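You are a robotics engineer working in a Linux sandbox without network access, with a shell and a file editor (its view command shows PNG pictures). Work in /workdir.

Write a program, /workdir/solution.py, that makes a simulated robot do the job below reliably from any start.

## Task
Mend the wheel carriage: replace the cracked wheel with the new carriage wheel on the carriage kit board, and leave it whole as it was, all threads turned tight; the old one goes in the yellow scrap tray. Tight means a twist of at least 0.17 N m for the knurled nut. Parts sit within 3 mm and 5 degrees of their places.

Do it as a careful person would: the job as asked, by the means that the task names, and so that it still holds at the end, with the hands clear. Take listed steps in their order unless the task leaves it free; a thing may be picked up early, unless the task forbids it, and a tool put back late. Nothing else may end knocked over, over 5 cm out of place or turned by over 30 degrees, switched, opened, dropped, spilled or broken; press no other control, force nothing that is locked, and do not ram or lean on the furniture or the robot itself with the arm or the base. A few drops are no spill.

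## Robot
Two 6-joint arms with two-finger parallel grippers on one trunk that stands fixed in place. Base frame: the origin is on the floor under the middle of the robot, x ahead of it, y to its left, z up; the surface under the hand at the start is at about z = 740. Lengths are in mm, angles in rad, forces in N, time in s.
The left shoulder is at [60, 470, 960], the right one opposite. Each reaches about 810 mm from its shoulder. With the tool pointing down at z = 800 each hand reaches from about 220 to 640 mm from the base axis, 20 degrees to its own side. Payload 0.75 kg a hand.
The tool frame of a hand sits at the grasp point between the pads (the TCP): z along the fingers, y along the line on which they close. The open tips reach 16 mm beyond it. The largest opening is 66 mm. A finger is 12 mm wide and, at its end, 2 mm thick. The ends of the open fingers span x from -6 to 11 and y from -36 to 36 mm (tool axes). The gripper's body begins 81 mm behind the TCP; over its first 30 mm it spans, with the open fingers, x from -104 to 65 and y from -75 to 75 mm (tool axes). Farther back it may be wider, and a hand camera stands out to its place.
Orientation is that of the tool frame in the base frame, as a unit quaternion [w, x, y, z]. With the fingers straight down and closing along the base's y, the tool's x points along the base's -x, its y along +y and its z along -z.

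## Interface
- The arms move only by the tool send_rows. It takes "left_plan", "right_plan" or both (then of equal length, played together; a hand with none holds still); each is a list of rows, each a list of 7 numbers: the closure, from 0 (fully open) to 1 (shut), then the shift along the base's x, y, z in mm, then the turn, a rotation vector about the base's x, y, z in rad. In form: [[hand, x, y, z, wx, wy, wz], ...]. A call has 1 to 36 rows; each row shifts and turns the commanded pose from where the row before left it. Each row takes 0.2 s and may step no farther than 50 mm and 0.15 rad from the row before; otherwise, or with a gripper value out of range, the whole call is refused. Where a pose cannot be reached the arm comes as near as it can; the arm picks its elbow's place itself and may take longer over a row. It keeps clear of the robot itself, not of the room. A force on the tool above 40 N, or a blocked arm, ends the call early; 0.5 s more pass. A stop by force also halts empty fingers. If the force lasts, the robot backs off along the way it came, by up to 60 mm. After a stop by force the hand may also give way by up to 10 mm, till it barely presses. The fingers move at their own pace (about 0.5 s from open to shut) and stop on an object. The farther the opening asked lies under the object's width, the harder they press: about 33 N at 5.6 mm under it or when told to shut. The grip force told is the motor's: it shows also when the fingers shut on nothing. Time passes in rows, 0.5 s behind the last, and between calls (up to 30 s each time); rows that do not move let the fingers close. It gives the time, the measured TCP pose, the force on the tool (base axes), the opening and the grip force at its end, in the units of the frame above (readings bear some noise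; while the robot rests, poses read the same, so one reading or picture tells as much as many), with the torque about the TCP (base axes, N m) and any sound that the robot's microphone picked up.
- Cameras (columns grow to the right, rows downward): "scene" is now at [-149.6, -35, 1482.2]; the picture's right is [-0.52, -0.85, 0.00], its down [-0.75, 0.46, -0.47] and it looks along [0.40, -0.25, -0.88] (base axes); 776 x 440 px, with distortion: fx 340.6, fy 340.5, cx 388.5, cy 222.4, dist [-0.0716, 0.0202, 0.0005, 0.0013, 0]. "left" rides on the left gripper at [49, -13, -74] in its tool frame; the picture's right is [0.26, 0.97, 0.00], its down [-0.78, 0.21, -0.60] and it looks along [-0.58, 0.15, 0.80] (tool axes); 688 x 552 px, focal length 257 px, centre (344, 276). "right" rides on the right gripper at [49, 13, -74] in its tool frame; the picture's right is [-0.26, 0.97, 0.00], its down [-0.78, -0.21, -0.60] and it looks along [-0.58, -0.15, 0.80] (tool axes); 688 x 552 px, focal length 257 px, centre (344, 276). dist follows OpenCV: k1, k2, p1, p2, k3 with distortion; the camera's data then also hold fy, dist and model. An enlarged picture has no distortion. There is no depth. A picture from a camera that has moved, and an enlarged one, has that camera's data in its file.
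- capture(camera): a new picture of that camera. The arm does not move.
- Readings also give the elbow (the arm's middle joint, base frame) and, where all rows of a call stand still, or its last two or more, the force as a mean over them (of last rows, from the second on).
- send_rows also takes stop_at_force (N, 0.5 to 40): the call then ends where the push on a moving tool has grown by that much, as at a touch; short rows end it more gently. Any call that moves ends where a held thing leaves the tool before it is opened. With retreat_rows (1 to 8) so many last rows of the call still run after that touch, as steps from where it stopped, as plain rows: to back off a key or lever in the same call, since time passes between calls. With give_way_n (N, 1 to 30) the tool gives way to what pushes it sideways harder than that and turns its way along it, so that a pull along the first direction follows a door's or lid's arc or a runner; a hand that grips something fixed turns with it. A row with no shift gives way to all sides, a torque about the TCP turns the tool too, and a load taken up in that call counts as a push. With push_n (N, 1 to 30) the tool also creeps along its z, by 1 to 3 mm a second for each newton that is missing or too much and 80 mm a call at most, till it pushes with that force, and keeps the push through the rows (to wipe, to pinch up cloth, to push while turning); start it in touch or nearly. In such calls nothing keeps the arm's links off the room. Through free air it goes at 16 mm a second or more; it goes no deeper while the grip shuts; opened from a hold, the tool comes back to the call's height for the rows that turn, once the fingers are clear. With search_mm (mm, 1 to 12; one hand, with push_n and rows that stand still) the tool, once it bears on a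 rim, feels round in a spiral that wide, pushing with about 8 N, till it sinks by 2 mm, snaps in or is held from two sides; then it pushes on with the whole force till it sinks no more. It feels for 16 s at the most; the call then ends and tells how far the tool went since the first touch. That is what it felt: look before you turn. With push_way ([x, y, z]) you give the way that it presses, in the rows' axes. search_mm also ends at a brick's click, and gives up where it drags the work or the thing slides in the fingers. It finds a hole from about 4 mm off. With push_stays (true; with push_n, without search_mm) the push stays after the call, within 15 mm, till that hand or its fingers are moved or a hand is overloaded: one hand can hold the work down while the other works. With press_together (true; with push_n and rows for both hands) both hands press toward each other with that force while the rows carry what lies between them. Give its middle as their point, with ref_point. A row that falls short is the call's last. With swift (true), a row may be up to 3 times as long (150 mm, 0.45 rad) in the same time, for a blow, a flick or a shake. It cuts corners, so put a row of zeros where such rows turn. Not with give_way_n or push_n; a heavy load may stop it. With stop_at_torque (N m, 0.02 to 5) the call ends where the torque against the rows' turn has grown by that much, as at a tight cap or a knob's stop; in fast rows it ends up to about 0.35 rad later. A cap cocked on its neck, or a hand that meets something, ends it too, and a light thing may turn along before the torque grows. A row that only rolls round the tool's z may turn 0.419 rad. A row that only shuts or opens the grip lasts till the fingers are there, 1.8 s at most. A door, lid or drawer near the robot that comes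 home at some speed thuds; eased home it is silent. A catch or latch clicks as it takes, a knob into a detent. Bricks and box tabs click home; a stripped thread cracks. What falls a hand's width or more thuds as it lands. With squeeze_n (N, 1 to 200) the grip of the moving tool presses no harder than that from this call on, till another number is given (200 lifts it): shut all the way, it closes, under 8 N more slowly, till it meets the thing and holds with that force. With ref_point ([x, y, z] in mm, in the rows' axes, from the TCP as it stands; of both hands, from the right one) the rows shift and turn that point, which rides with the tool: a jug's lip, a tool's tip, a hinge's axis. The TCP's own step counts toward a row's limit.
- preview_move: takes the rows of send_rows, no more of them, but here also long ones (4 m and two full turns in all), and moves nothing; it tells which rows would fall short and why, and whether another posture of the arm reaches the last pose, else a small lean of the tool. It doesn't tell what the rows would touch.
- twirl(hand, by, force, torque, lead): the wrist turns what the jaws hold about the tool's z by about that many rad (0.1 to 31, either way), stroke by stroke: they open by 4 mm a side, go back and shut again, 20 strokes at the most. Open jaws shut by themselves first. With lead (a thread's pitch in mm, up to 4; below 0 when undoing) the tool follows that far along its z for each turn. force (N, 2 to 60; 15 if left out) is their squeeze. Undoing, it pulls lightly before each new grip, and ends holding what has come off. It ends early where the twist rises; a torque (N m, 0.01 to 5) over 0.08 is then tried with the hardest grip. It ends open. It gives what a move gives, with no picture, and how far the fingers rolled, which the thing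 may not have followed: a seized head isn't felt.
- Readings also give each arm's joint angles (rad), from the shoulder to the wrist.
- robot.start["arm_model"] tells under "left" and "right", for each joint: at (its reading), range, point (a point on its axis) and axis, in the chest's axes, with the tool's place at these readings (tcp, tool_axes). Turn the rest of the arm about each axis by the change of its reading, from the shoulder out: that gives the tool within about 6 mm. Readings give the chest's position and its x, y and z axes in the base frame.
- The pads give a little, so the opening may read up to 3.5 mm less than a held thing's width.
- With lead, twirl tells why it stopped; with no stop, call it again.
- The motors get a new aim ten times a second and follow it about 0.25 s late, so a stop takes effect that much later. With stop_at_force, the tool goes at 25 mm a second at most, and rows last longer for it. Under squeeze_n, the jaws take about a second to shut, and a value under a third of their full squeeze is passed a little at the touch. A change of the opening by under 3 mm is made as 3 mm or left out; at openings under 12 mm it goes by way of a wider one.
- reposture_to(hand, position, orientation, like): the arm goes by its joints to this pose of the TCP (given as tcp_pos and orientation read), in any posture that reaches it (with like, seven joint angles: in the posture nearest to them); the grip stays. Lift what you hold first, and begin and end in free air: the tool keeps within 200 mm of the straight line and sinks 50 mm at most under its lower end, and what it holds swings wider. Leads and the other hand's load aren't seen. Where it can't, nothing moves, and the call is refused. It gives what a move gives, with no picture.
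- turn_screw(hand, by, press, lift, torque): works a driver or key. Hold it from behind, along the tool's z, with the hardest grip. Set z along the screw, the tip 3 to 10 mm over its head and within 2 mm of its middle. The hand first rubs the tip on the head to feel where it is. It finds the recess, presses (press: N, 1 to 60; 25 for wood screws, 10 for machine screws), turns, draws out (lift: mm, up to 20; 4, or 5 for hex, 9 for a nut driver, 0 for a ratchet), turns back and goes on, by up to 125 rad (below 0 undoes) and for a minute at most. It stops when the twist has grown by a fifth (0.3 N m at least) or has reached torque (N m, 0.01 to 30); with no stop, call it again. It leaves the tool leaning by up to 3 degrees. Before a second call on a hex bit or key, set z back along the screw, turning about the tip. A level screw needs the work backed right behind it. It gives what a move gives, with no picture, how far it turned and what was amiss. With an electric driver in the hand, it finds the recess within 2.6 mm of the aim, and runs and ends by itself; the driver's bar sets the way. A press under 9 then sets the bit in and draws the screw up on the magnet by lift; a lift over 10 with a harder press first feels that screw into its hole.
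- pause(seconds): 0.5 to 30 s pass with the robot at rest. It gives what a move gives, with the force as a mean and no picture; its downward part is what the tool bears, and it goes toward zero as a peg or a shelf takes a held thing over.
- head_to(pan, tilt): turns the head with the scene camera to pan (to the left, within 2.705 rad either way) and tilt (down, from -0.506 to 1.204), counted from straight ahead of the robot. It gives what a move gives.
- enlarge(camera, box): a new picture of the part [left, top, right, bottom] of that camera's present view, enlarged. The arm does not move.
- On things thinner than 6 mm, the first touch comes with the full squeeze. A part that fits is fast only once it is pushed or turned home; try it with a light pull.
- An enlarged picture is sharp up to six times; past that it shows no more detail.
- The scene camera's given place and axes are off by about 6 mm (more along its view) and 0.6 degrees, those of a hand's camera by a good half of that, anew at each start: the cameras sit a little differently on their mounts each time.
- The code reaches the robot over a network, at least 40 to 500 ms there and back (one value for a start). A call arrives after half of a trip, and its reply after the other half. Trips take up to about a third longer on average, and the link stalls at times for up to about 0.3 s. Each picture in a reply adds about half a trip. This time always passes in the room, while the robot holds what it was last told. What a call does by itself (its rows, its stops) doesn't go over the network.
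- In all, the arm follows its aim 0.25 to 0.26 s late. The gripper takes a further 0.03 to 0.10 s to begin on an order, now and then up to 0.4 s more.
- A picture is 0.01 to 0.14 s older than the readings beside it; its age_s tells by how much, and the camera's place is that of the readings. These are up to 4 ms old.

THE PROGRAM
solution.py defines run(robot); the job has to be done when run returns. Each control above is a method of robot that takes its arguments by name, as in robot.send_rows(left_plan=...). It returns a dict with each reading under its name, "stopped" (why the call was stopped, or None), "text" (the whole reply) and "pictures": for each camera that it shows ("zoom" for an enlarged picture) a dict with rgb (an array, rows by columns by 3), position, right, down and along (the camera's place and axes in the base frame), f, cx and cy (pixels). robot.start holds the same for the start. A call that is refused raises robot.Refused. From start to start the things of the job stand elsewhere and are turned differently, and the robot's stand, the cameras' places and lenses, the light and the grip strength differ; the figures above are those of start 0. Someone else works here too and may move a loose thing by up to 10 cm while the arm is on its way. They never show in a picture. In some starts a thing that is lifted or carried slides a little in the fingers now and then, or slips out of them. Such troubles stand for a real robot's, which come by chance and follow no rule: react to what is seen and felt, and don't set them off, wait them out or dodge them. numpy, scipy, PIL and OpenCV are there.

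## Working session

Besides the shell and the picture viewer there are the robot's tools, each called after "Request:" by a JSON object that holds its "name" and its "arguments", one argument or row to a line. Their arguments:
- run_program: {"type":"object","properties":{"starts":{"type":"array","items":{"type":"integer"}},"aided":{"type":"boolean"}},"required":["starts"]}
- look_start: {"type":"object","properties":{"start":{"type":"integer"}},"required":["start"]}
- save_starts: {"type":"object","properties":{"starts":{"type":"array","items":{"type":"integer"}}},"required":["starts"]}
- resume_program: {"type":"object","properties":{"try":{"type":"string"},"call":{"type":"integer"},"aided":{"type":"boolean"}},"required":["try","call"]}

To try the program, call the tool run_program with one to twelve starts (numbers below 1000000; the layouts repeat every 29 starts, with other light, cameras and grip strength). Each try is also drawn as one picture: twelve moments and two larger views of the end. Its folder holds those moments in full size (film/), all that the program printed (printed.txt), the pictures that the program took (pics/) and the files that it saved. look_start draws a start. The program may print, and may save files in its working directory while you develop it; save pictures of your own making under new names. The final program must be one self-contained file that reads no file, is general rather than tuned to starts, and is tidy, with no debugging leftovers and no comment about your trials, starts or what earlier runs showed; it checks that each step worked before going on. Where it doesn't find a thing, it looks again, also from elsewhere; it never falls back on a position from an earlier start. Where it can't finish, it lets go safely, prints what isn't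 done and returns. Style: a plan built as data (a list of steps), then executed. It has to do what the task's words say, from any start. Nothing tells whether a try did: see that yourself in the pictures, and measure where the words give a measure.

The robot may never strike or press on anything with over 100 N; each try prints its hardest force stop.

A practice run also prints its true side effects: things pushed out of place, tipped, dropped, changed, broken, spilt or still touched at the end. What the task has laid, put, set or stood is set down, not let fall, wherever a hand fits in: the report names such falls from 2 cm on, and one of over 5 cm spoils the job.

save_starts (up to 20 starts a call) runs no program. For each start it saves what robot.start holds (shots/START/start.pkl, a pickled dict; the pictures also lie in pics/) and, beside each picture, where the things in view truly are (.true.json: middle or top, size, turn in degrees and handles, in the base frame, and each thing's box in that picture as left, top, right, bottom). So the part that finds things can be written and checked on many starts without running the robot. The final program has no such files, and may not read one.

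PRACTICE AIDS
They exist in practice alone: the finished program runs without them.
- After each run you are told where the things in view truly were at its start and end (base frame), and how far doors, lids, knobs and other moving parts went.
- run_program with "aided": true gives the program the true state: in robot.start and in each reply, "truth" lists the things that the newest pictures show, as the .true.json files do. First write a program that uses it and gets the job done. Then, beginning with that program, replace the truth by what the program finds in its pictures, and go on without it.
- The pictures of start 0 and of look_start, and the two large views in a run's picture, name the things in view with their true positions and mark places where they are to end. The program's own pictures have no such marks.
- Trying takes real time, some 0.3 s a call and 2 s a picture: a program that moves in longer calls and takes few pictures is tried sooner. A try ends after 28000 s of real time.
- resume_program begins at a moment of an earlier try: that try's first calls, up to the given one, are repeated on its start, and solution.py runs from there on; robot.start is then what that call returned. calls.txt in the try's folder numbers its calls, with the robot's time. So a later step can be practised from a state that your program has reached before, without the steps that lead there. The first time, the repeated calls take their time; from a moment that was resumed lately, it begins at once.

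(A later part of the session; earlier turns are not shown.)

```bash
cd /workdir && cat src/a_head.py src/b_arm.py
```

```text
"""Mend the wheel carriage: undo its nuts, lift the cover, swap the cracked wheel, close it again.

Lengths are in mm, angles in rad, poses are 4 x 4 matrices in the base frame.
"""
from collections import namedtuple

import cv2
import numpy as np
from scipy.spatial.transform import Rotation


class Trouble(Exception):
    """A step did not work out."""


# ---------------------------------------------------------------- poses

def turn(vector):
    return Rotation.from_rotvec(vector).as_matrix()


def turn_of(matrix):
    return Rotation.from_matrix(matrix).as_rotvec()


def pose(place=(0, 0, 0), axes=np.eye(3)):
    matrix = np.eye(4)
    matrix[:3, :3], matrix[:3, 3] = axes, place
    return matrix


def level(place, yaw=0.0):
    return pose(place, turn([0, 0, yaw]))


def inverse(frame):
    return pose(-frame[:3, :3].T @ frame[:3, 3], frame[:3, :3].T)


def at(frame, points):
    return np.asarray(points, float) @ frame[:3, :3].T + frame[:3, 3]


def raised(frame, height):
    return pose((0, 0, height)) @ frame


def yaw_of(frame):
    return np.arctan2(frame[1, 0], frame[0, 0])


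def tilt_of(frame):
    return np.arccos(min(1.0, abs(frame[2, 2])))


def wrap(angle):
    return (angle + np.pi) % (2 * np.pi) - np.pi


def norm(vector):
    return np.linalg.norm(vector, axis=-1)


def pointing_down(place, yaw):
    """Tool pose with the fingers straight down and the camera's side toward yaw."""
    return pose(place, turn([0, 0, yaw]) @ np.diag([1.0, -1.0, -1.0]))


# ---------------------------------------------------------------- arms

JOINTS = [0, 1, 3, 4, 5, 6]
FRICTION = np.array([5.5, 13.5, 8.0, 2.0, 2.0, 4.0]) * 1e-3
STIFFNESS = np.array([200.0, 220.0, 220.0, 80.0, 80.0, 16.0])
AIM_NOISE = np.array([1.2, 2.5, 4.5, 1.5, 2.5, 2.5]) * 1e-3
FULL_GAP, TIP, WRIST = 66.0, 15.4, 200.0
EASY_REACH, FULL_REACH = 555.0, 590.0


class Arm:
    """One arm, steered by its joints so that their sag and friction can be allowed for."""

    def __init__(self, robot, side):
        self.robot, self.side = robot, side
        start = robot.start
        model = start["arm_model"][side]
        chest = pose(start["chest position"], np.array(start["chest axes"]).T)
        self.home = chest @ pose(model["tcp"], turn(turn_of(np.array(model["tool_axes"]).T)))
        axes = (np.array(model["axis"]) @ chest[:3, :3].T)[JOINTS]
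        self.senses = np.r_[np.ones(5), np.sign(axes[5] @ self.home[:3, 2])]
        self.axes = axes * (self.senses / norm(axes))[:, None]
        self.zero = np.array(model["at"])[JOINTS] * self.senses
        self.pivots = at(chest, model["point"])[JOINTS]
        self.shoulder = self.pivots[1]
        self.skew, self.shift = np.eye(3), np.zeros(3)
        self.opening, self.held_gap, self.mount, self.calibrated = FULL_GAP, None, None, False
        self.read(start)
        self.aim, self.adrift = self.joints.copy(), True
        self.drag = np.c_[np.zeros(6), FRICTION]
        self.doubt = np.array([np.diag([4 * f * f, 0.03 * f * f]) for f in FRICTION])

    def forward(self, joints):
        frame, axes, pivots = np.eye(4), [], []
        for axis, pivot, angle in zip(self.axes, self.pivots, joints - self.zero):
            axes.append(frame[:3, :3] @ axis)
            pivots.append(at(frame, pivot))
            spin = turn(axis * angle)
            frame = frame @ pose(pivot - spin @ pivot, spin)
        tool = frame @ self.home
        return tool, np.vstack([np.cross(axes, tool[:3, 3] - pivots).T, np.transpose(axes)])

    def solve(self, goal, seed):
        joints = seed.copy()
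        for _ in range(60):
            tool, jacobian = self.forward(joints)
            miss = np.r_[goal[:3, 3] - tool[:3, 3], turn_of(goal[:3, :3] @ tool[:3, :3].T)]
            if norm(miss[:3]) < 1e-3 and norm(miss[3:]) < 1e-5:
                return joints
            step = np.linalg.solve(jacobian, miss)
            joints += step * min(1.0, 0.3 / np.abs(step).max())
        raise Trouble(f"the {self.side} arm does not reach {goal[:3, 3].round()}")

    def read(self, reply):
        value = lambda name: np.array(reply[f"{self.side}_{name}"], float)
        axes = Rotation.from_quat(np.roll(value("orientation"), -1)).as_matrix()
        self.told = pose(value("tcp_pos"), axes)
        self.joints = self.solve(self.told, value("joint angles")[JOINTS] * self.senses)
        self.gap = float(value("finger_gap"))
        self.force, self.torque = value("wrist_force"), value("torque")

    @property
    def tool(self):
        """The true pose of the tool, as far as the hand's camera has shown it."""
        return pose(self.told[:3, 3] + self.shift, self.skew @ self.told[:3, :3])

    def span(self, place):
        """How far out from the shoulder a place lies."""
        return norm((place - self.shoulder)[..., :2])

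    def yaw_for(self, place, roll=0.0):
        """The tool's yaw over a place with the last joint at this angle."""
        return np.arctan2(*(self.shoulder - place)[1::-1]) - roll

    def stance(self, place, yaw):
        """Tool pose with the finger tips at place: upright, or leaning where the arm is too short for that."""
        lean = np.arcsin(np.clip((self.span(place) - FULL_REACH) / (WRIST + TIP), 0, 0.65))
        axes = turn(np.cross(place - self.shoulder, [0, 0, lean / self.span(place)])) @ pointing_down(place, yaw)[:3, :3]
        return pose(place - TIP * axes[:, 2], axes)

    def joints_for(self, goal):
        told = pose(goal[:3, 3] - self.shift, self.skew.T @ goal[:3, :3])
        joints = self.solve(told, self.joints)
        joints[5] = wrap(joints[5])
        return joints

    def send(self, aims, **options):
        """Play joint aims, one a row."""
        for first in range(0, len(aims), 36):
            rows, last = [], self.forward(self.aim)[0]
            for self.aim in aims[first:first + 36]:
                frame = self.forward(self.aim)[0]
                shift, spin = frame[:3, 3] - last[:3, 3], turn_of(frame[:3, :3] @ last[:3, :3].T)
                rows.append([float(x) for x in (1 - self.opening / FULL_GAP, *shift, *spin)])
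                last = frame
            reply = self.robot.send_rows(**{self.side + "_plan": rows}, **options)
            self.read(reply)
            if reply["stopped"]:
                self.aim, self.adrift = self.joints + self.drag[:, 0], True
            if self.held_gap and abs(self.gap - self.held_gap) > 3:
                self.held_gap = None
                raise Trouble("what the fingers held has slipped")
            if reply["stopped"] and "stop_at_torque" not in options:
                raise Trouble(f"the {self.side} arm was stopped: {reply['stopped']}")
        return reply

    def reposture(self, goal):
        """Go to goal by the robot's own means, which also makes the commanded pose known exactly."""
        joints = self.joints_for(goal)
        told = self.forward(joints)[0]
        orientation = np.roll(Rotation.from_matrix(told[:3, :3]).as_quat(), 1)
        like = np.insert(joints * self.senses, 2, 0)
        self.read(self.robot.reposture_to(hand=self.side, position=told[:3, 3].tolist(),
                                          orientation=orientation.tolist(), like=like.tolist()))
        self.aim, self.adrift = joints, False

    def follow(self, path, free=True):
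        """Follow joint values, each aim led by its joint's friction, and come to rest unstrained."""
        sag, friction = self.drag.T
        ways = np.sign(np.diff(path, axis=0)) * (np.ptp(path, axis=0) > 0.5 * AIM_NOISE)
        aims = path[1:] + sag + ways * friction
        self.send([path[0] + sag + 0.7 * ways[0] * friction, *aims, aims[-1], aims[-1], path[-1] + sag])
        if free and not self.adrift:
            self.learn(path, ways[-1], aims[-1])

    def learn(self, path, ways, edge):
        """Update each joint's sag and friction from where it stopped."""
        travel = np.abs(path[-1] - path[0])
        for j, way in enumerate(ways):
            self.doubt[j] += np.diag([1.0, 0.02]) * FRICTION[j] ** 2 * (0.002 + (2 * travel[1:3].max()) ** 2)
            if way:
                seen = np.array([1.0, way])
                gain = self.doubt[j] @ seen / (seen @ self.doubt[j] @ seen + AIM_NOISE[j] ** 2)
                self.drag[j] += gain * (edge[j] - self.joints[j] - seen @ self.drag[j])
                self.doubt[j] -= np.outer(gain, seen @ self.doubt[j])
        self.drag[:, 1] = np.clip(self.drag[:, 1], 0.5 * FRICTION, 1.6 * FRICTION)

    def glide(self, goal, pace=25.0, free=True):
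        """Go straight to goal, at most pace mm a row."""
        end = self.joints_for(goal)
        here, there = self.told[:3, 3], self.forward(end)[0][:3, 3]
        count = int(max(norm(there - here) / pace, np.abs(end - self.joints).max() / 0.09)) + 1
        path = []
        for part in np.linspace(0, 1, count + 1):
            joints = self.joints + part * (end - self.joints)
            path.append(self.solve(pose(here + part * (there - here), self.forward(joints)[0][:3, :3]), joints))
        self.follow(np.array(path), free)

    def nudge(self, shift, spin=0.0, free=True):
        """Make a small move with the shoulder and the wrist alone; they stop most exactly."""
        jacobian = self.forward(self.joints)[1]
        step, used = np.zeros(6), [1, 3, 4, 5]
        step[used] = np.linalg.solve(jacobian[[0, 1, 2, 5]][:, used], [*shift, spin])
        self.follow(self.joints + np.linspace(0, 1, int(norm(shift) / 3) + 2)[:, None] * step, free)

    def reach(self, goal, within=1.0, pace=25.0):
        """Go to goal and correct till the tool is within so many mm of it sideways."""
        self.glide(goal, pace)
        for _ in range(5):
            miss = goal[:3, 3] - self.tool[:3, 3]
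            if norm(miss * [1, 1, 0.7]) < within:
                break
            if norm(miss[:2]) > 2.5:
                self.glide(goal, pace)
            else:
                self.nudge(miss, wrap(yaw_of(goal) - yaw_of(self.tool)))

    def press(self, newtons):
        """Bear down with this force on what the tool touches."""
        sag, friction = self.drag.T
        strain = self.forward(self.joints)[1][2] * -newtons / 1000 / STIFFNESS
        strain[1] += np.sign(strain[1]) * friction[1]
        self.send([self.joints + sag + 0.5 * strain, self.joints + sag + strain])

    def grip(self, opening):
        self.opening, self.held_gap = opening, None
        self.send([self.aim])

    def roll(self, angle, pace=0.41, **options):
        """Turn the last joint alone to this angle."""
        angles = np.linspace(self.aim[5], angle, int(abs(angle - self.aim[5]) / pace) + 2)[1:]
        return self.send([np.r_[self.aim[:5], part] for part in angles], **options)
```

```bash
cd /workdir && cat src/c_vision.py
```

```text
# ---------------------------------------------------------------- seeing

WOOD = np.array([200.0, 170.0, 120.0], np.float32)
RED, GREY, YELLOW, LIGHT = np.array([[1, -1, 0], [-1, 0, 1], [0.5, 0.5, -1], [0.33, 0.33, 0.33]], np.float32)

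Shape = namedtuple("Shape", "points contrast solid")
Shape.__doc__ = "A convex body: its corners, the colour it has more of than its ground, and whether it hides others."
Kind = namedtuple("Kind", "shapes colours ground yaws")
Sighting = namedtuple("Sighting", "frame score edges")


def ramp(value, zero, one):
    return np.clip((value - zero) / (one - zero), 0, 1)


def square(middle, cells, cell):
    steps = np.arange(-cells, cells + 1) * cell
    return np.stack(np.meshgrid(steps, steps, [0], indexing="ij"), -1)[:, :, 0] + middle


def colour_classes(image):
    """How well each pixel of a picture balanced on the board's wood fits each colour, from 0 to 1."""
    r, g, b = np.moveaxis(image / WOOD + 0.02, -1, 0)
    red = ramp((r - g) / (r + g), 0.07, 0.17)
    yellow = ramp((g - b) / (g + b), 0.14, 0.3) * (1 - red)
    dark = ramp(r + g, 0.85, 0.6) * (1 - red) * (1 - yellow)
    cool = ramp((r - b) / (r + b), -0.04, -0.11)
    table = cool * (1 - dark) * ramp((0.59 * r + 0.35 * b) / g, 0.94, 0.91)
    wood = 1 - np.max([red, yellow, dark, cool], axis=0)
    classes = {"red": red, "yellow": yellow, "dark": dark, "grey": cool - table, "wood": wood, "bare": wood + table}
    return {**classes, **{"not " + name: 1 - value for name, value in classes.items()}}


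class View:
    """A picture and the pose of its camera."""

    def __init__(self, picture, frame):
        rgb = cv2.GaussianBlur(np.asarray(picture["rgb"], np.float32)[..., :3], (0, 0), 0.8)
        r, g, b = np.moveaxis(rgb[::4, ::4], -1, 0)
        woody = (r > 90) & (g < 1.02 * r) & (g > 0.7 * r) & (b < 0.9 * g) & (b > 0.5 * g)
        self.image = rgb * WOOD / (np.median(rgb[::4, ::4][woody], axis=0) if woody.mean() > 0.02 else WOOD)
        self.focal, self.centre = picture["f"], np.array([picture["cx"], picture["cy"]]) - 0.5
        self.frame = frame
        self.hidden = np.zeros(rgb.shape[:2], np.uint8)

    def local(self, points):
        return at(inverse(self.frame), points)

    def pixels(self, points):
        local = self.local(points)
        return self.centre + self.focal * local[..., :2] / np.maximum(local[..., 2:], 1)

    def scale(self, point):
        """Pixels per mm at a point."""
        return self.focal / max(self.local(point)[2], 20)

    def hull(self, points):
        pixels = self.pixels(points)
        order = cv2.convexHull(pixels.astype(np.float32), returnPoints=False)[:, 0]
        return order, pixels[order]

    def paint(self, mask, points, margin):
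        outline = [np.clip(self.hull(points)[1], -2e4, 2e4).round().astype(np.int32)]
        cv2.fillPoly(mask, outline, 1)
        cv2.polylines(mask, outline, True, 1, max(1, int(2 * margin)))

    def hide(self, frame, shapes):
        for shape in shapes:
            if shape.solid:
                self.paint(self.hidden, at(frame, shape.points), 5)

    def sample(self, pixels):
        pixels = pixels.astype(np.float32)
        return cv2.remap(self.image, pixels[..., 0], pixels[..., 1], cv2.INTER_LINEAR, borderMode=cv2.BORDER_REPLICATE)

    def shows(self, pixels, mask):
        pixels = pixels.astype(np.float32)
        return cv2.remap(mask, pixels[..., 0], pixels[..., 1], cv2.INTER_NEAREST, borderValue=1) == 0

    def plan(self, middle, cells, cell):
        """Colour classes on a level square round middle, indexed [x, y], and where they are in sight."""
        pixels = self.pixels(square(middle, cells, cell))
        return colour_classes(self.sample(pixels)), self.shows(pixels, self.hidden)

    def wooden_rectangle(self, middle):
        """The pose and half sizes of the largest stretch of wood at the level of middle."""
        classes, shown = self.plan(middle, 150, 3.0)
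        wood = cv2.morphologyEx(((classes["wood"] > 0.5) & shown).astype(np.uint8), cv2.MORPH_OPEN, np.ones((5, 5)))
        count, labels, sizes, _ = cv2.connectedComponentsWithStats(wood, connectivity=4)
        if count < 2:
            raise Trouble("the board is not in sight")
        points = square(middle, 150, 3.0)[labels == 1 + np.argmax(sizes[1:, cv2.CC_STAT_AREA])]
        centre, size, angle = cv2.minAreaRect(points[:, :2].astype(np.float32))
        return level([*centre, middle[2]], np.radians(angle)), np.array(size) / 2

    def halo(self, frame, points, margin):
        """Points in the plane of a convex body's foot that are seen just outside it, in its own frame."""
        local, eye = np.array(points), at(inverse(frame), self.frame[:3, 3])
        shadow = eye[:2] + (local[:, :2] - eye[:2]) * eye[2] / (eye[2] - local[:, 2:])
        corners = cv2.convexHull((shadow[:, None] + ring(margin, 0, count=8)[:, :2]).reshape(-1, 2).astype(np.float32))
        corners = np.vstack([corners[:, 0], corners[0]])
        run = np.r_[0, np.cumsum(norm(np.diff(corners, axis=0)))]
        marks = np.linspace(0, run[-1], 24, endpoint=False)
        return np.c_[np.interp(marks, run, corners[:, 0]), np.interp(marks, run, corners[:, 1]), 0 * marks]

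    def search(self, kind, middle, radius, allowed=None):
        """The three level poses near middle at which the picture best has the kind's colours, with their scores."""
        body = np.vstack([shape.points for shape in kind.shapes])
        cell = 1.5 if len(kind.yaws) == 1 else 3.0
        stencils = [[*kind.colours, (kind.ground, self.halo(level(middle, yaw), body, 2.5 * cell))]
                    for yaw in kind.yaws]
        cells = int(radius / cell)
        border = int(max(norm(stencil[-1][1]).max() for stencil in stencils) / cell) + 2
        layers, size = {}, 2 * cells + 1
        for colour, points in stencils[0]:
            for z in set(points[:, 2]):
                classes, shown = self.plan(middle + np.array([0, 0, z]), cells + border, cell)
                layers[colour, z] = cv2.blur(np.where(shown, classes[colour], np.float32(0.4)), (2, 2))

        def share(colour, points, yaw):
            offsets = (at(level((0, 0, 0), yaw), points)[:, :2] / cell + 0.5).round().astype(int) + border
            return sum(layers[colour, z][i:i + size, j:j + size] for (i, j), z in zip(offsets, points[:, 2])) / len(points)

        shares = [[share(*marks, yaw) for marks in stencil] for stencil, yaw in zip(stencils, kind.yaws)]
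        scores = np.array([np.prod(body, axis=0) * ramp(ground, 0.35, 0.9) for *body, ground in shares])
        places = square(middle, cells, cell)
        best = scores.max(axis=0) * (allowed(places) if allowed else 1)
        found = []
        for _ in range(3):
            i, j = np.unravel_index(np.argmax(cv2.blur(best, (3, 3)) + best), best.shape)
            found.append((float(best[i, j]), level(places[i, j], kind.yaws[np.argmax(scores[:, i, j])])))
            best[norm(places - places[i, j]) < 0.5 * border * cell] = 0
        return found

    def outline(self, frame, points):
        """Evenly spaced points of a convex body's outline, and their outward normals in the picture."""
        order, corners = self.hull(at(frame, points))
        sides = np.roll(corners, -1, axis=0) - corners
        lengths = norm(sides) + 1e-9
        ends = np.cumsum(lengths)
        marks = np.arange(2, ends[-1], max(4, ends[-1] / 400))
        side = np.searchsorted(ends, marks)
        part = 1 - (ends[side] - marks) / lengths[side]
        spots = points[order][side] + part[:, None] * (points[np.roll(order, -1)] - points[order])[side]
        normals = (sides[:, ::-1] * [1, -1] / lengths[:, None])[side]
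        return spots, normals * np.sign(((corners[side] - corners.mean(axis=0)) * normals).sum(axis=1))[:, None]

    def edges(self, pixels, normals, contrast, reach):
        """Offsets along the normals to the nearest clear edge, and its strength."""
        steps = np.arange(-reach - 2, reach + 2.01, 0.5)
        lines = pixels[:, None] + steps[:, None] * normals[:, None]
        across = (normals[:, ::-1] * [-1, 1])[:, None]
        profile = sum(self.sample(lines + k * across) for k in (-1.5, 0, 1.5)) / 3
        slope = (profile[:, :-6] - profile[:, 6:]) @ np.atleast_2d(contrast).T
        slope, steps = slope.max(axis=-1), steps[3:-3]
        peak = np.argmax((slope * np.exp(-0.5 * (steps / reach) ** 2))[:, 1:-1], axis=1) + 1
        before, top, after = (slope[np.arange(len(peak)), peak + k] for k in (-1, 0, 1))
        between = np.clip(0.5 * (before - after) / np.minimum(before - 2 * top + after, -1e-6), -1, 1)
        return steps[peak] + 0.5 * between, top

    def match(self, frame, shapes, reach):
        """Rows of: outline point, normal, pixel of the edge found there, weight."""
        mask, rows = self.hidden.copy(), [np.zeros((0, 8))]
        for shape in shapes:
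            if shape.contrast is not None:
                spots, normals = self.outline(frame, shape.points)
                pixels = self.pixels(at(frame, spots))
                shown = self.shows(pixels[None], mask)[0] if len(pixels) else []
                if np.any(shown):
                    offsets, strength = self.edges(pixels[shown], normals[shown], shape.contrast, reach)
                    weight = ramp(strength, 0, max(0.6 * np.percentile(strength, 70), 14)) ** 2 * (strength > 6)
                    rows.append(np.c_[spots[shown], normals[shown],
                                      pixels[shown] + offsets[:, None] * normals[shown], weight])
            if shape.solid:
                self.paint(mask, at(frame, shape.points), 3 + reach / 3)
        return np.vstack(rows)

    def fit(self, guess, shapes, spread, reach, aside=(0, 0, 0)):
        """Move the shapes from guess till their outlines lie on the picture's edges, sought reach mm far."""
        frame, prior, scale = guess @ pose(aside), np.diag(1 / np.square(spread)), self.scale(guess[:3, 3])
        for span in np.geomspace(max(reach * scale, 3.5), 3, 5):
            rows = self.match(frame, shapes, span)
            if len(rows) < 12:
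                return Sighting(guess, 0.0, 0)
            spots, normals, targets, weight = rows[:, :3], rows[:, 3:5], rows[:, 5:7], rows[:, 7]
            for narrowing in np.linspace(1.2, 0.5, 5):
                local = self.local(at(frame, spots))
                miss = ((self.pixels(at(frame, spots)) - targets) * normals).sum(axis=1)
                trust = weight * ramp((miss / max(1.8, span * narrowing)) ** 2, 1, 0) ** 2 / (4 + span ** 2 / 2)
                pull = np.c_[normals, -(normals * local[:, :2]).sum(axis=1) / local[:, 2]] * self.focal / local[:, 2:]
                pull = pull @ self.frame[:3, :3].T @ frame[:3, :3]
                jacobian, moved = np.c_[pull, np.cross(spots, pull)], inverse(guess) @ frame
                information = jacobian.T * trust @ jacobian + prior
                step = np.linalg.solve(information, -jacobian.T * trust @ miss
                                       - prior @ np.r_[moved[:3, 3], turn_of(moved[:3, :3])])
                frame = frame @ pose(step[:3], turn(step[3:]))
        miss = ((self.pixels(at(frame, spots)) - targets) * normals).sum(axis=1)
        good = (np.abs(miss) < max(1.5, 0.35 * scale)) & (weight > 0.2)
        return Sighting(frame, good.mean(), good.sum())
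```

```bash
cd /workdir && cat src/d_parts.py src/e_bench.py
```

```text
# ---------------------------------------------------------------- the parts, each measured from its foot

BOARD, TABLE = 752.0, 740.0
STUDS = [(-48.0, 0.0), (48.0, 0.0)]
PINS = [(0.0, -19.0), (-20.0, 18.0), (20.0, 18.0)]
WHEEL_SEAT, COVER_SEAT, NUT_SEAT, PIN_TOP, STUD_TOP, PEG_SEAT = 15.0, 27.0, 33.0, 33.5, 48.0, 8.0
TRAY_FLOOR = 4.0
MOUNTS = {"left": pose([48.6, -12.9, -74.3], turn([-0.5438, -0.4185, 1.2639])),
          "right": pose([48.6, 12.9, -74.3], turn([-0.4487, -0.5821, 1.7596]))}


def slab(x, y, *heights):
    return np.array([(i * x, j * y, z) for z in heights for i in (-1, 1) for j in (-1, 1)], float)


def ring(radius, z, middle=(0, 0), count=48):
    angles = np.arange(count) * 2 * np.pi / count
    return np.c_[middle[0] + radius * np.cos(angles), middle[1] + radius * np.sin(angles), np.full(count, z)]


def fence(x, y, z):
    """Points along the sides of a rectangle."""
    return np.array([(i * x, j * y, z) for i in np.linspace(-1, 1, 7) for j in np.linspace(-1, 1, 5)
                     if max(abs(i), abs(j)) == 1], float)


def placed(shapes, x, y, z):
    return [shape._replace(points=shape.points + [x, y, z]) for shape in shapes]


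def finger_shapes(gap):
    tip = np.array([(8.64, 0, TIP), (-1.18, 0, TIP), (8.64, 1.83, TIP), (-1.18, 1.83, TIP)])
    root = np.array([(15.77, 3.34, -20), (-13.56, 3.34, -20), (15.77, 17.15, -20), (-13.56, 17.15, -20)])
    sides = [(np.vstack([tip, tip + (root - tip) * far]) + [0, gap / 2 - 0.08, 0]) * [1, side, 1]
             for far in (1, 1.8) for side in (-1, 1)]
    return ([Shape(points, -LIGHT, False) for points in sides[:2]], [Shape(points, None, True) for points in sides[2:]])


HALF_TURN = np.arange(0, np.pi, 0.1)
NUT = Kind([Shape(ring(3.3, 14, count=24), -LIGHT, False), Shape(ring(12.2, 14), GREY, False),
            Shape(np.vstack([ring(12.5, 0), ring(12.5, 14)]), None, True)],
           [("grey", np.vstack([ring(7, 14, count=6), ring(10, 14, count=12)])), ("not dark", ring(9.5, 14, count=12))],
           "bare", [0])
COVER = Kind([Shape(slab(14, 7, 6, 20.5), None, True), *(Shape(ring(2.96, 6, pin, 24), -RED, False) for pin in PINS),
              Shape(slab(60, 26, 0, 6), RED, True)],
             [("red", np.vstack([slab(28, 20, 6), slab(8, 22, 6), slab(38, 21, 6), slab(56, 22, 6), slab(27, 5, 6)]))],
             "bare", HALF_TURN)
PLATE = Kind([Shape(slab(61.65, 33.6, 7), GREY, True)], [("not bare", fence(58, 30, 7))], "bare", HALF_TURN)
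TYRE = np.vstack([ring(10.7, 0), ring(11.9, 5.5), ring(10.7, 11)])
WHEEL = Kind([Shape(ring(8.07, 10.7), LIGHT, False), Shape(TYRE, -LIGHT, True)],
             [("grey", ring(5.7, 11, count=10)), ("dark", ring(10.3, 9.5, count=12))], "bare", [0])
CRACKED = Kind([Shape(ring(3.4, 11, count=24), [-LIGHT, -GREY], False), Shape(ring(7.6, 11), [GREY, LIGHT], False),
                Shape(np.vstack([ring(9.4, 0), ring(11.8, 3.3), ring(11.8, 7.7), ring(9.4, 11)]), [LIGHT, -LIGHT], True)],
               [("grey", ring(5.8, 11, count=10)), ("dark", ring(1.2, 11, count=4))], "not grey", [0])
IN_TRAY = CRACKED._replace(colours=CRACKED.colours[:1])
POSTS = [Shape(np.vstack([ring(3, z, middle, 12) for z in (COVER_SEAT, top)]), None, True)
         for middles, top in ((STUDS, STUD_TOP), (PINS, PIN_TOP)) for middle in middles]
SPACERS = [shape for stud in STUDS for shape in (
    Shape(ring(7.1, COVER_SEAT, stud, 6), LIGHT, False),
    Shape(np.vstack([ring(7.5, z, stud, 12) for z in (7, COVER_SEAT)]), None, True))]
TRAY = Kind([Shape(slab(45, 40, 0, 26), YELLOW, True)],
            [("yellow", np.vstack([fence(41, 36, 26), fence(25, 20, 26)]))], "not yellow", HALF_TURN)

Part = namedtuple("Part", "kind half height width tips post")
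Part.__doc__ = """Half its length and breadth, its height, the width that the fingers close on, how high over
its foot their tips grip it, and how high the post that it goes on stands over the board."""
PARTS = {"first nut": Part(NUT, (12, 12), 14, 24, 3.5, STUD_TOP),
         "second nut": Part(NUT, (12, 12), 14, 24, 3.5, STUD_TOP),
         "cover": Part(COVER, (60, 26), 21, 14, 9, STUD_TOP),
         "cracked wheel": Part(CRACKED, (12, 12), 11, 24, 2, PIN_TOP),
         "new wheel": Part(WHEEL, (12, 12), 22, 24, 2, PIN_TOP),
         "carriage": Part(PLATE, (62, 34), 48, 14, 36, 0),
         "tray": Part(TRAY, (45, 40), 26, 0, 0, 0),
         "peg": Part(None, (6, 6), 22, 0, 0, 0)}
NUTS = ("first nut", "second nut")


# ---------------------------------------------------------------- where things are

def footprint(name):
    length, breadth = PARTS[name].half
    return np.array([(i * length, j * breadth, 0) for i in np.linspace(-1, 1, 7) for j in np.linspace(-1, 1, 5)])


def oblong(name):
    return PARTS[name].half[0] > PARTS[name].half[1]


class Bench:
    """The board, the poses of the things lying on it, and those of the parts on the carriage in its frame."""

    def __init__(self):
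        self.board, self.board_half, self.places = None, None, {}
        self.seats = {"first nut": (*STUDS[0], NUT_SEAT), "second nut": (*STUDS[1], NUT_SEAT),
                      "cover": (0, 0, COVER_SEAT),
                      "cracked wheel": (*PINS[0], WHEEL_SEAT), "new wheel": (*PINS[0], WHEEL_SEAT)}
        self.fitted = {name: pose(seat) for name, seat in self.seats.items() if name != "new wheel"}

    def place(self, name):
        return self.places["carriage"] @ self.fitted[name] if name in self.fitted else self.places[name]

    def kind(self, name, blank=None):
        """How a thing looks at present; the blank part of the carriage only hides what is behind it."""
        if name != "carriage":
            return PARTS[name].kind

        def shapes_of(*parts):
            return [shape._replace(contrast=None) if part == blank else shape for part in parts if part in self.fitted
                    for shape in placed(PARTS[part].kind.shapes, *self.fitted[part][:3, 3])]

        if "cover" in self.fitted:
            return Kind(shapes_of(*NUTS, "cover") + PLATE.shapes,
                        [("red", COVER.colours[0][1] + [0, 0, COVER_SEAT]), *PLATE.colours], "bare", HALF_TURN)
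        sound = [WHEEL.shapes[0], Shape(TYRE, None, True)]
        wheels = [shape for pin in PINS if pin != self.seats["new wheel"][:2]
                  for shape in placed(sound, *pin, WHEEL_SEAT)]
        return Kind(POSTS + SPACERS + wheels + shapes_of("cracked wheel", "new wheel") + PLATE.shapes,
                    PLATE.colours, "bare", HALF_TURN)

    def gap(self, name, points):
        """How far points lie from a thing, seen from above; below zero within it."""
        beyond = np.abs(at(inverse(self.places[name]), points)[..., :2]) - PARTS[name].half
        return norm(np.maximum(beyond, 0)) + np.minimum(beyond.max(axis=-1), 0)

    def inset(self, points):
        """How far inside the board's rim points lie."""
        return (self.board_half - np.abs(at(inverse(self.board), points)[..., :2])).min(axis=-1)

    def apart(self, name, points):
        """Whether points are clear of the other things, so that this one could lie there."""
        others = set(self.places) - {name, "peg", "tray" if name == "cracked wheel" else name}
        return np.all([self.inset(points) > -70] + [self.gap(other, points) > 6 for other in others], axis=0)

    def ground(self, name, point):
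        """The height at which a thing would lie at a point."""
        if name == "cracked wheel" and self.gap("tray", point) < 0:
            return BOARD + TRAY_FLOOR
        return BOARD if self.inset(point) > -5 else TABLE

    def tallest(self, points, without):
        return max([PARTS[name].height for name in self.places
                    if name != without and self.gap(name, points).min() < 18], default=0)

    def room(self, points, without):
        """How far the nearest of some points is from anything that stands as high."""
        return min(np.where(points[:, 2] < BOARD + PARTS[name].height + 3, self.gap(name, points), 99).min()
                   for name in self.places if name != without)

    def free_spot(self, name, near, arms, reach, handles=((0, 0, 0),), turns=(0,)):
        """The cost and pose of the best spot on the board near a pose, where these arms reach the thing's handles."""
        spots, choices = square([*near[:2, 3], BOARD], 45, 6.0).reshape(-1, 1, 3), []
        for angle in turns:
            turned = level((0, 0, 0), yaw_of(near) + angle)
            outline, room = spots + at(turned, footprint(name)), 22 if oblong(name) else 32
            lacks = [room - self.gap(other, outline) for other in self.places if other != name]
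            lacks += [22 - self.inset(outline)] + [arm.span(spots + at(turned, handles)) - reach for arm in arms]
            cost = sum(np.maximum(lack.max(axis=1) + 3, 3) ** 2 - 9 for lack in lacks)
            cost += norm(spots[:, 0, :2] - near[:2, 3]) + 30 * abs(angle)
            choices.append((cost.min(), pose(spots[np.argmin(cost), 0]) @ turned))
        return min(choices, key=lambda choice: choice[0])
```

```bash
cd /workdir && cat src/f_hands.py
```

```text
# ---------------------------------------------------------------- looking, taking and putting

HAND_BOX, SCENE_BOX = [124, 30, 564, 383], [218, 125, 558, 318]
HEAD_POSES = [(-0.08, 0.93), (-0.25, 0.98), (0.1, 0.98)]
FIRST_SOUGHT = ["carriage", "tray", "new wheel"]
LOOSE = (20, 20, 10, 0.08, 0.08, 0.3)
LYING = (8, 8, 3, 0.015, 0.015, 0.2)
HELD = (4, 4, 4, 0.03, 0.03, 0.1)
ON_POST = (0.6, 0.6, 2, 0.005, 0.005, 0.1)


def flat(frame):
    return level(frame[:3, 3], yaw_of(frame))


def merit(sighting):
    return sighting.score * sighting.edges


class Hands:
    """The robot at the bench: one arm works at a time, the other is parked."""

    def __init__(self, robot):
        self.robot, self.bench = robot, Bench()
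        self.arms = [Arm(robot, side) for side in ("left", "right")]
        self.arm, self.held, self.grasp, self.askew = None, None, None, False

    def place(self, name):
        return self.arm.tool @ self.grasp if name == self.held else self.bench.place(name)

    def on_carriage(self, name):
        """Where a part is in the frame of the carriage."""
        return at(inverse(self.bench.places["carriage"]), self.place(name)[:3, 3])

    def on_post(self):
        """Whether the held thing is a part with its post through it."""
        name, seats = self.held, self.bench.seats
        return (name in seats and norm((self.on_carriage(name) - seats[name])[:2]) < 12
                and self.on_carriage(name)[2] < PARTS[name].post - 2)

    def nearest(self, name):
        return min(self.arms, key=lambda arm: arm.span(self.place(name)[:3, 3]))

    def park(self, arm):
        if arm.tool[2, 3] < BOARD + 115:
            arm.glide(raised(arm.tool, BOARD + 125 - arm.tool[2, 3]))
        arm.reposture(pointing_down([250, np.sign(arm.shoulder[1]) * 400, 1000], np.pi))

    def use(self, arm):
        if self.arm not in (None, arm):
            self.park(self.arm)
        self.arm = arm
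        if not arm.calibrated:
            self.calibrate()

    def overview(self, pan, tilt):
        self.robot.head_to(pan=pan, tilt=tilt)
        picture = self.robot.enlarge(camera="scene", box=SCENE_BOX)["pictures"]["zoom"]
        axes = turn(turn_of(np.array([picture["right"], picture["down"], picture["along"]]).T))
        return View(picture, pose(picture["position"], axes))

    def survey(self):
        """Park the arms and see from the head where the loose things are."""
        for arm in self.arms:
            self.park(arm)
        bench, first = self.bench, "peg" not in self.bench.places
        for pan, tilt in HEAD_POSES:
            view = self.overview(pan, tilt)
            if first:
                bench.board, bench.board_half = view.wooden_rectangle(np.array([420, -40, BOARD]))
            loose = FIRST_SOUGHT if first else [name for name in bench.places if name != "peg"]
            missing = [name for name in loose if not self.spot(view, name)]
            if not missing:
                break
        if set(missing) - set(bench.places):
            raise Trouble(f"the {missing[0]} is not in sight")
        if first:
            bench.places["peg"] = bench.places["new wheel"]

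    def spot(self, view, name):
        """Find a thing in the head's picture; a better measured pose that agrees with it is kept."""
        bench, known = self.bench, self.bench.places.get(name)
        height = known[2, 3] if known is not None else BOARD + PEG_SEAT * (name == "new wheel")
        found = view.search(bench.kind(name), np.r_[bench.board[:2, 3], height], 380, lambda at: bench.apart(name, at))
        away = lambda place: 0 if known is None else norm((place - known)[:2, 3])
        self.robot.say('spot', name, [('%.2f' % s, p[:2, 3].round().tolist()) for s, p in found])
        places = [place for score, place in found if score > max(0.75 * found[0][0], 0.25)]
        if places and (known is None or min(map(away, places)) > 22):
            bench.places[name] = min(places, key=away)
        return bool(places)

    def look(self):
        arm = self.arm
        picture = self.robot.enlarge(camera=arm.side, box=HAND_BOX)["pictures"]["zoom"]
        edges, bodies = finger_shapes(arm.gap)
        if arm.mount is None:
            view = View(picture, MOUNTS[arm.side])
            fits = [view.fit(pose(shift), edges, (5, 5, 5, 0.002, 0.002, 0.002), 6)
                    for shift in [(0, 0, 0), (0, 4, 0), (0, -4, 0), (-3, 0, 5), (3, 0, -5)]]
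            arm.mount = inverse(max(fits, key=lambda fit: fit.score).frame) @ MOUNTS[arm.side]
        view = View(picture, arm.tool @ arm.mount)
        view.hide(arm.tool, bodies)
        self.notes = []
        if self.held:
            fit = self.fit(view, self.held, self.place(self.held), HELD)
            if fit.score > 0.35:
                self.grasp = inverse(arm.tool) @ fit.frame
            self.askew = fit.score <= 0.35
            view.hide(self.place(self.held), PARTS[self.held].kind.shapes if self.held != "carriage" else [])
        return view

    def fit(self, view, name, guess, spread, blank=None):
        shapes = self.bench.kind(name, blank).shapes
        fit = view.fit(guess, shapes, spread, 4)
        if fit.score < 0.65:
            fit = max(fit, view.fit(guess, shapes, 2 * np.array(spread), 10),
                      *(view.fit(guess, shapes, spread, 3, aside) for aside in ring(2.5, 0, count=4)), key=merit)
        self.notes.extend([name, '%.2f/%d' % (fit.score, fit.edges), (fit.frame - guess)[:3, 3], np.degrees(turn_of(fit.frame[:3, :3] @ guess[:3, :3].T)).round(1)])
        return fit

    def measure(self, view, name, guess, spread, blank=None):
        fit = self.fit(view, name, guess, spread, blank)
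        if fit.score < 0.35:
            self.robot.say('see FAILED', *self.notes)
            raise Trouble(f"the {name} is not where it should be")
        return fit.frame

    def overhead(self, place):
        """A pose for looking at a place from above, with the camera on the shoulder's side."""
        arm = self.arm
        spot = arm.shoulder + (place - arm.shoulder) * min(arm.span(place) + 15, 565) / arm.span(place)
        return pointing_down([*spot[:2], BOARD + 125], arm.yaw_for(place))

    def pick_out(self, view, name, spread):
        """The best sighting of a thing within a hand's width of where it was."""
        bench, kind, place = self.bench, self.bench.kind(name), self.bench.places[name]
        guesses = [flat(place)]
        score, guess = view.search(kind, place[:3, 3], 105, lambda at: bench.apart(name, at))[0]
        if score > 0.3:
            guesses += [raised(guess, z) for z in (-spread[2] / 2, spread[2] / 2)]
            drop, eye = bench.ground(name, guess[:3, 3]) - guess[2, 3], guess[:3, 3] - view.frame[:3, 3]
            guesses += [pose(eye * drop / eye[2]) @ guess] * int(abs(drop) > 3)
        turns = (0, np.pi) if oblong(name) else (0,)
        fits = [view.fit(guess @ level((0, 0, 0), yaw), kind.shapes, spread, 6) for guess in guesses for yaw in turns]
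        if max(fits, key=merit).score < 0.65:
            fits += [self.fit(view, name, guess @ level((0, 0, 0), yaw), spread) for guess in guesses for yaw in turns]
        best = max(fits, key=merit)
        self.robot.say('pick', name, '%.2f' % score, np.array([f.score for f in fits]), best.edges, best.frame[:3, 3], 'moved', (best.frame - place)[:3, 3], 'yaw %.1f' % np.degrees(yaw_of(best.frame)))
        if best.score < 0.5 or best.edges < 30:
            raise Trouble(f"the {name} is not where it was")
        return best.frame

    def calibrate(self):
        """Correct the arm's readings by two sightings of a thing that stands level on the board."""
        arm, bench, tools, frames = self.arm, self.bench, [], []
        name = min(("carriage", "tray"), key=lambda name: max(arm.span(self.place(name)[:3, 3]), 650))
        for side in (-40, 40):
            place = self.place(name)[:3, 3]
            self.travel(self.overhead(place + np.cross([0, 0, side / arm.span(place)], place - arm.shoulder)))
            frames.append(self.pick_out(self.look(), name, LOOSE))
            tools.append(arm.tool[:3, 3])
            bench.places[name] = level([*frames[-1][:2, 3], BOARD], yaw_of(frames[-1]))
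        tilt = turn(np.cross(np.mean(frames, axis=0)[:3, 2], [0, 0, 1]))
        offsets = [tilt @ (frame[:3, 3] - tool) for frame, tool in zip(frames, tools)]
        moved, seen = complex(*(tools[1] - tools[0])[:2]), complex(*(offsets[0] - offsets[1])[:2])
        spin = np.angle(moved / seen) if abs(moved - seen) < 15 else 0.0
        place = tools[1] + turn([0, 0, spin]) @ offsets[1]
        arm.skew = turn([0, 0, spin]) @ tilt @ arm.skew
        arm.shift[2] += BOARD - place[2]
        arm.calibrated = True
        bench.places[name] = level([*place[:2], BOARD], yaw_of(frames[1]) + spin)
        self.robot.say('calibrate', arm.side, name, np.degrees(turn_of(arm.skew)), arm.shift, abs(moved), abs(seen), place, np.degrees(yaw_of(frames[1]) + spin), self.robot.tr('plate'))

    def find(self, name, stand=None):
        """Look for a thing from overhead or from the pose that stand gives, and follow it if it was moved."""
        whole = "carriage" if name in self.bench.fitted else name
        for _ in range(3):
            before = self.bench.places[whole]
            self.travel(stand() if stand else self.overhead(self.place(name)[:3, 3]))
            view = self.look()
            self.bench.places[whole] = flat(self.pick_out(view, whole, LYING))
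            if norm((self.bench.places[whole] - before)[:2, 3]) < 25:
                break
        return view

    def see(self, name=None):
        """Measure from nearby how the held thing sits in the fingers, and where another is."""
        view, bench = self.look(), self.bench
        if name in bench.fitted:
            blank = None if name in ("cover", "cracked wheel") else name
            carriage = bench.places["carriage"] = self.measure(view, "carriage", flat(bench.places["carriage"]), LYING, blank)
            if blank:
                guess = carriage @ pose((*bench.seats[name][:2], bench.fitted[name][2, 3]))
                bench.fitted[name] = inverse(carriage) @ self.measure(view, name, guess, ON_POST)
            self.notes += ['local', bench.fitted[name][:3, 3]]
        elif name:
            bench.places[name] = self.measure(view, name, flat(bench.places[name]), LYING)
            if self.held: self.notes += ['local', self.on_carriage(self.held)]
        self.robot.say('see', *self.notes)

    def travel(self, goal):
        """Go over what stands on the way, to goal or as far above it as that takes."""
        arm, below = self.arm, TIP + (PARTS[self.held].tips if self.held else 0)
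        if self.held and oblong(self.held):
            swept = np.linspace(*(at(tool @ self.grasp, footprint(self.held)) for tool in (arm.tool, goal)), 20)
        else:
            swept = np.linspace(arm.tool[:3, 3], goal[:3, 3], 20)[:, None] + ring(15, 0, count=8)
        height = BOARD + self.bench.tallest(swept, self.held) + 8 + below
        if arm.tool[2, 3] < height - 3:
            arm.glide(raised(arm.tool, height - arm.tool[2, 3]))
        if arm.adrift:
            arm.glide(raised(arm.tool, 20))
            arm.reposture(arm.tool)
        arm.glide(raised(goal, max(0, height - goal[2, 3])))

    def grip_pose(self, name, roll=0.0):
        """The tool's pose for gripping a thing; a round one is gripped with the last joint at roll."""
        arm, place = self.arm, self.place(name)
        yaw = arm.yaw_for(place[:3, 3], roll)
        if oblong(name):
            yaw += wrap(2 * (yaw_of(place) - yaw)) / 2
        return arm.stance(at(place, [0, 0, PARTS[name].tips]), yaw)

    def roomy_roll(self, name):
        """The angle of the last joint that leaves the open fingers room round a loose, round thing."""
        if oblong(name) or name in self.bench.fitted or self.arm.span(self.place(name)[:3, 3]) > FULL_REACH:
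            return 0.0
        fingers = np.vstack([np.linspace(*np.split(body.points, 2), 12).reshape(-1, 3)
                             for body in finger_shapes(self.arm.opening)[1]])
        room = lambda roll: self.bench.room(at(self.grip_pose(name, roll), fingers), name)
        return max(np.linspace(-1.5, 1.5, 13), key=lambda roll: min(room(roll), 10) - abs(roll))

    def close_in(self, name, roll=None):
        """Bring the open fingers round a thing."""
        arm = self.arm
        arm.opening = PARTS[name].width + 11
        self.find(name)
        roll = self.roomy_roll(name) if roll is None else roll
        self.robot.say('roll', roll)
        above = lambda: raised(self.grip_pose(name, roll), 22)
        self.travel(above())
        arm.reach(above(), 2.0)
        self.see(name)
        if norm((above() - arm.tool)[:2, 3]) > 2:
            arm.reach(above(), 1.5)
        arm.reach(self.grip_pose(name, roll), 1.2, pace=8)
        self.centre_on(name, roll)

    def centre_on(self, name, roll):
        self.see(name)
        goal = self.grip_pose(name, roll)
        miss = (goal - self.arm.tool)[:3, 3]
        if tilt_of(self.arm.tool @ inverse(goal)) > 0.018:
            self.robot.say('straighten')
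            self.arm.reach(goal, 1.2, pace=8)
        elif norm(miss) > 1.2:
            self.arm.nudge(miss)

    def pinch(self, name):
        self.grasp = inverse(self.arm.tool) @ self.place(name)
        self.grasp[1, 3] = 0
        self.arm.grip(0)
        self.robot.say('pinch', name, self.arm.gap, self.grasp[:3, 3])
        if not -4 < self.arm.gap - PARTS[name].width < 2:
            raise Trouble(f"the fingers did not close on the {name}")
        self.held, self.arm.held_gap = name, self.arm.gap
        self.bench.fitted.pop(name, None)
        self.bench.places.pop(name, None)

    def release(self):
        """Open the fingers and note where the thing stays."""
        name, bench = self.held, self.bench
        if self.on_post():
            bench.fitted[name] = pose((*bench.seats[name][:2], self.on_carriage(name)[2]))
        else:
            bench.places[name] = flat(self.place(name))
        if name == "cover" and name in bench.fitted:
            bench.fitted[name] = pose(bench.seats[name])
        self.held = None
        self.arm.grip(PARTS[name].width + 11)

    def lift(self):
        """Lift the held thing off its post or off the board."""
        height = self.place(self.held)[2, 3] - BOARD
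        self.arm.nudge(np.array([0, 0, max(PARTS[self.held].post + 6 - height if height > 6 else 0, 10)]), free=False)
        self.see()

    def take(self, name):
        self.close_in(name)
        if name == "new wheel" and self.bench.gap("peg", self.place(name)[:3, 3]) < 20:
            self.bench.places["peg"] = self.place(name)
        self.pinch(name)
        self.lift()

    def hand_for(self, place, roll=0.0):
        """The tool's pose that brings the held thing to place."""
        arm = self.arm
        if oblong(self.held):
            return place @ inverse(self.grasp)
        axes = arm.stance(place[:3, 3], arm.yaw_for(place[:3, 3], roll))[:3, :3]
        if tilt_of(self.grasp) > 0.08 and arm.span(place[:3, 3]) < FULL_REACH:
            axes = turn(np.cross(axes @ self.grasp[:3, 2], [0, 0, 1])) @ axes
        return pose(place[:3, 3] - axes @ self.grasp[:3, 3], axes)

    def lower(self, height):
        """Go down till the held thing's foot bears on something at this height."""
        for _ in range(5):
            above = self.place(self.held)[2, 3] - height
            if above > 0.5:
                self.arm.nudge(np.array([0, 0, -min(above + 1.5, 10)]), free=False)
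            if above - (self.place(self.held)[2, 3] - height) < 1:
                break

    def put(self, place):
        """Set the held thing down."""
        arm, name = self.arm, self.held
        self.travel(raised(self.hand_for(place), 8))
        self.see()
        arm.reach(raised(self.hand_for(place), 7), 2.5)
        self.lower(place[2, 3])
        self.robot.say('put', name, (self.place(name) - place)[:3, 3], arm.force)
        self.release()
        self.bench.places[name][2, 3] = place[2, 3]
        arm.nudge(np.array([0, 0, 20.0]))

    def start_on(self, roll, offset):
        """Bring the held part over its post, give or take offset, and feel it onto the tip; tell whether it went on."""
        arm, bench, name = self.arm, self.bench, self.held
        post, hiding = PARTS[name].post, oblong(name)

        def target(z, aside=0.0):
            return bench.places["carriage"] @ pose(np.r_[bench.seats[name][:2], z] + offset + [0, aside, 0])

        sightings = []
        for aside in (-35, 35) if hiding else (0,):
            self.find("carriage", lambda: self.hand_for(target(STUD_TOP + 8, aside), roll))
            sightings.append(bench.places["carriage"])
        if norm((sightings[0] - sightings[-1])[:3, 3]) < 5:
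            bench.places["carriage"] = flat(np.mean(sightings, axis=0))
        self.travel(self.hand_for(target(post + 5), roll))
        arm.reach(self.hand_for(target(post + 5), roll), 1.5)
        for _ in range(10):
            self.see(None if hiding else "carriage")
            if self.askew:
                raise Trouble(f"the {name} sits askew in the fingers")
            miss, above = (target(post + 3) - self.place(name))[:3, 3], self.on_carriage(name)[2] - post
            spin = wrap(yaw_of(target(0)) - yaw_of(self.place(name))) * hiding
            self.robot.say('miss', miss, '%.2f' % np.degrees(spin), 'above %.1f' % above, 'tilt %.1f' % np.degrees(tilt_of(self.place(name))))
            if above < -2.5:
                return True
            if above > 0 and norm(miss[:2]) + 48 * abs(spin) > 1.0:
                arm.nudge(miss, spin, free=False)
                continue
            if above > 1:
                arm.nudge(np.r_[miss[:2], -above], spin, free=False)
            arm.press(5)
        return False

    def slip_on(self, height, roll=0.0):
        """Lower the held part over its post till it rests at this height on the carriage."""
        name = self.held
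        for offset in (np.zeros(3), *ring(1.8, 0, count=5)[::-1]):
            if self.start_on(roll, offset):
                self.lower(self.bench.places["carriage"][2, 3] + height)
                self.arm.press(4)
                self.arm.press(0)
                self.see(None if oblong(name) else "carriage")
                self.robot.say('lowered', self.on_carriage(name), self.arm.force)
                if abs(self.on_carriage(name)[2] - height) < 4.5:
                    return
            self.lift()
        raise Trouble(f"the {name} does not go on")
```

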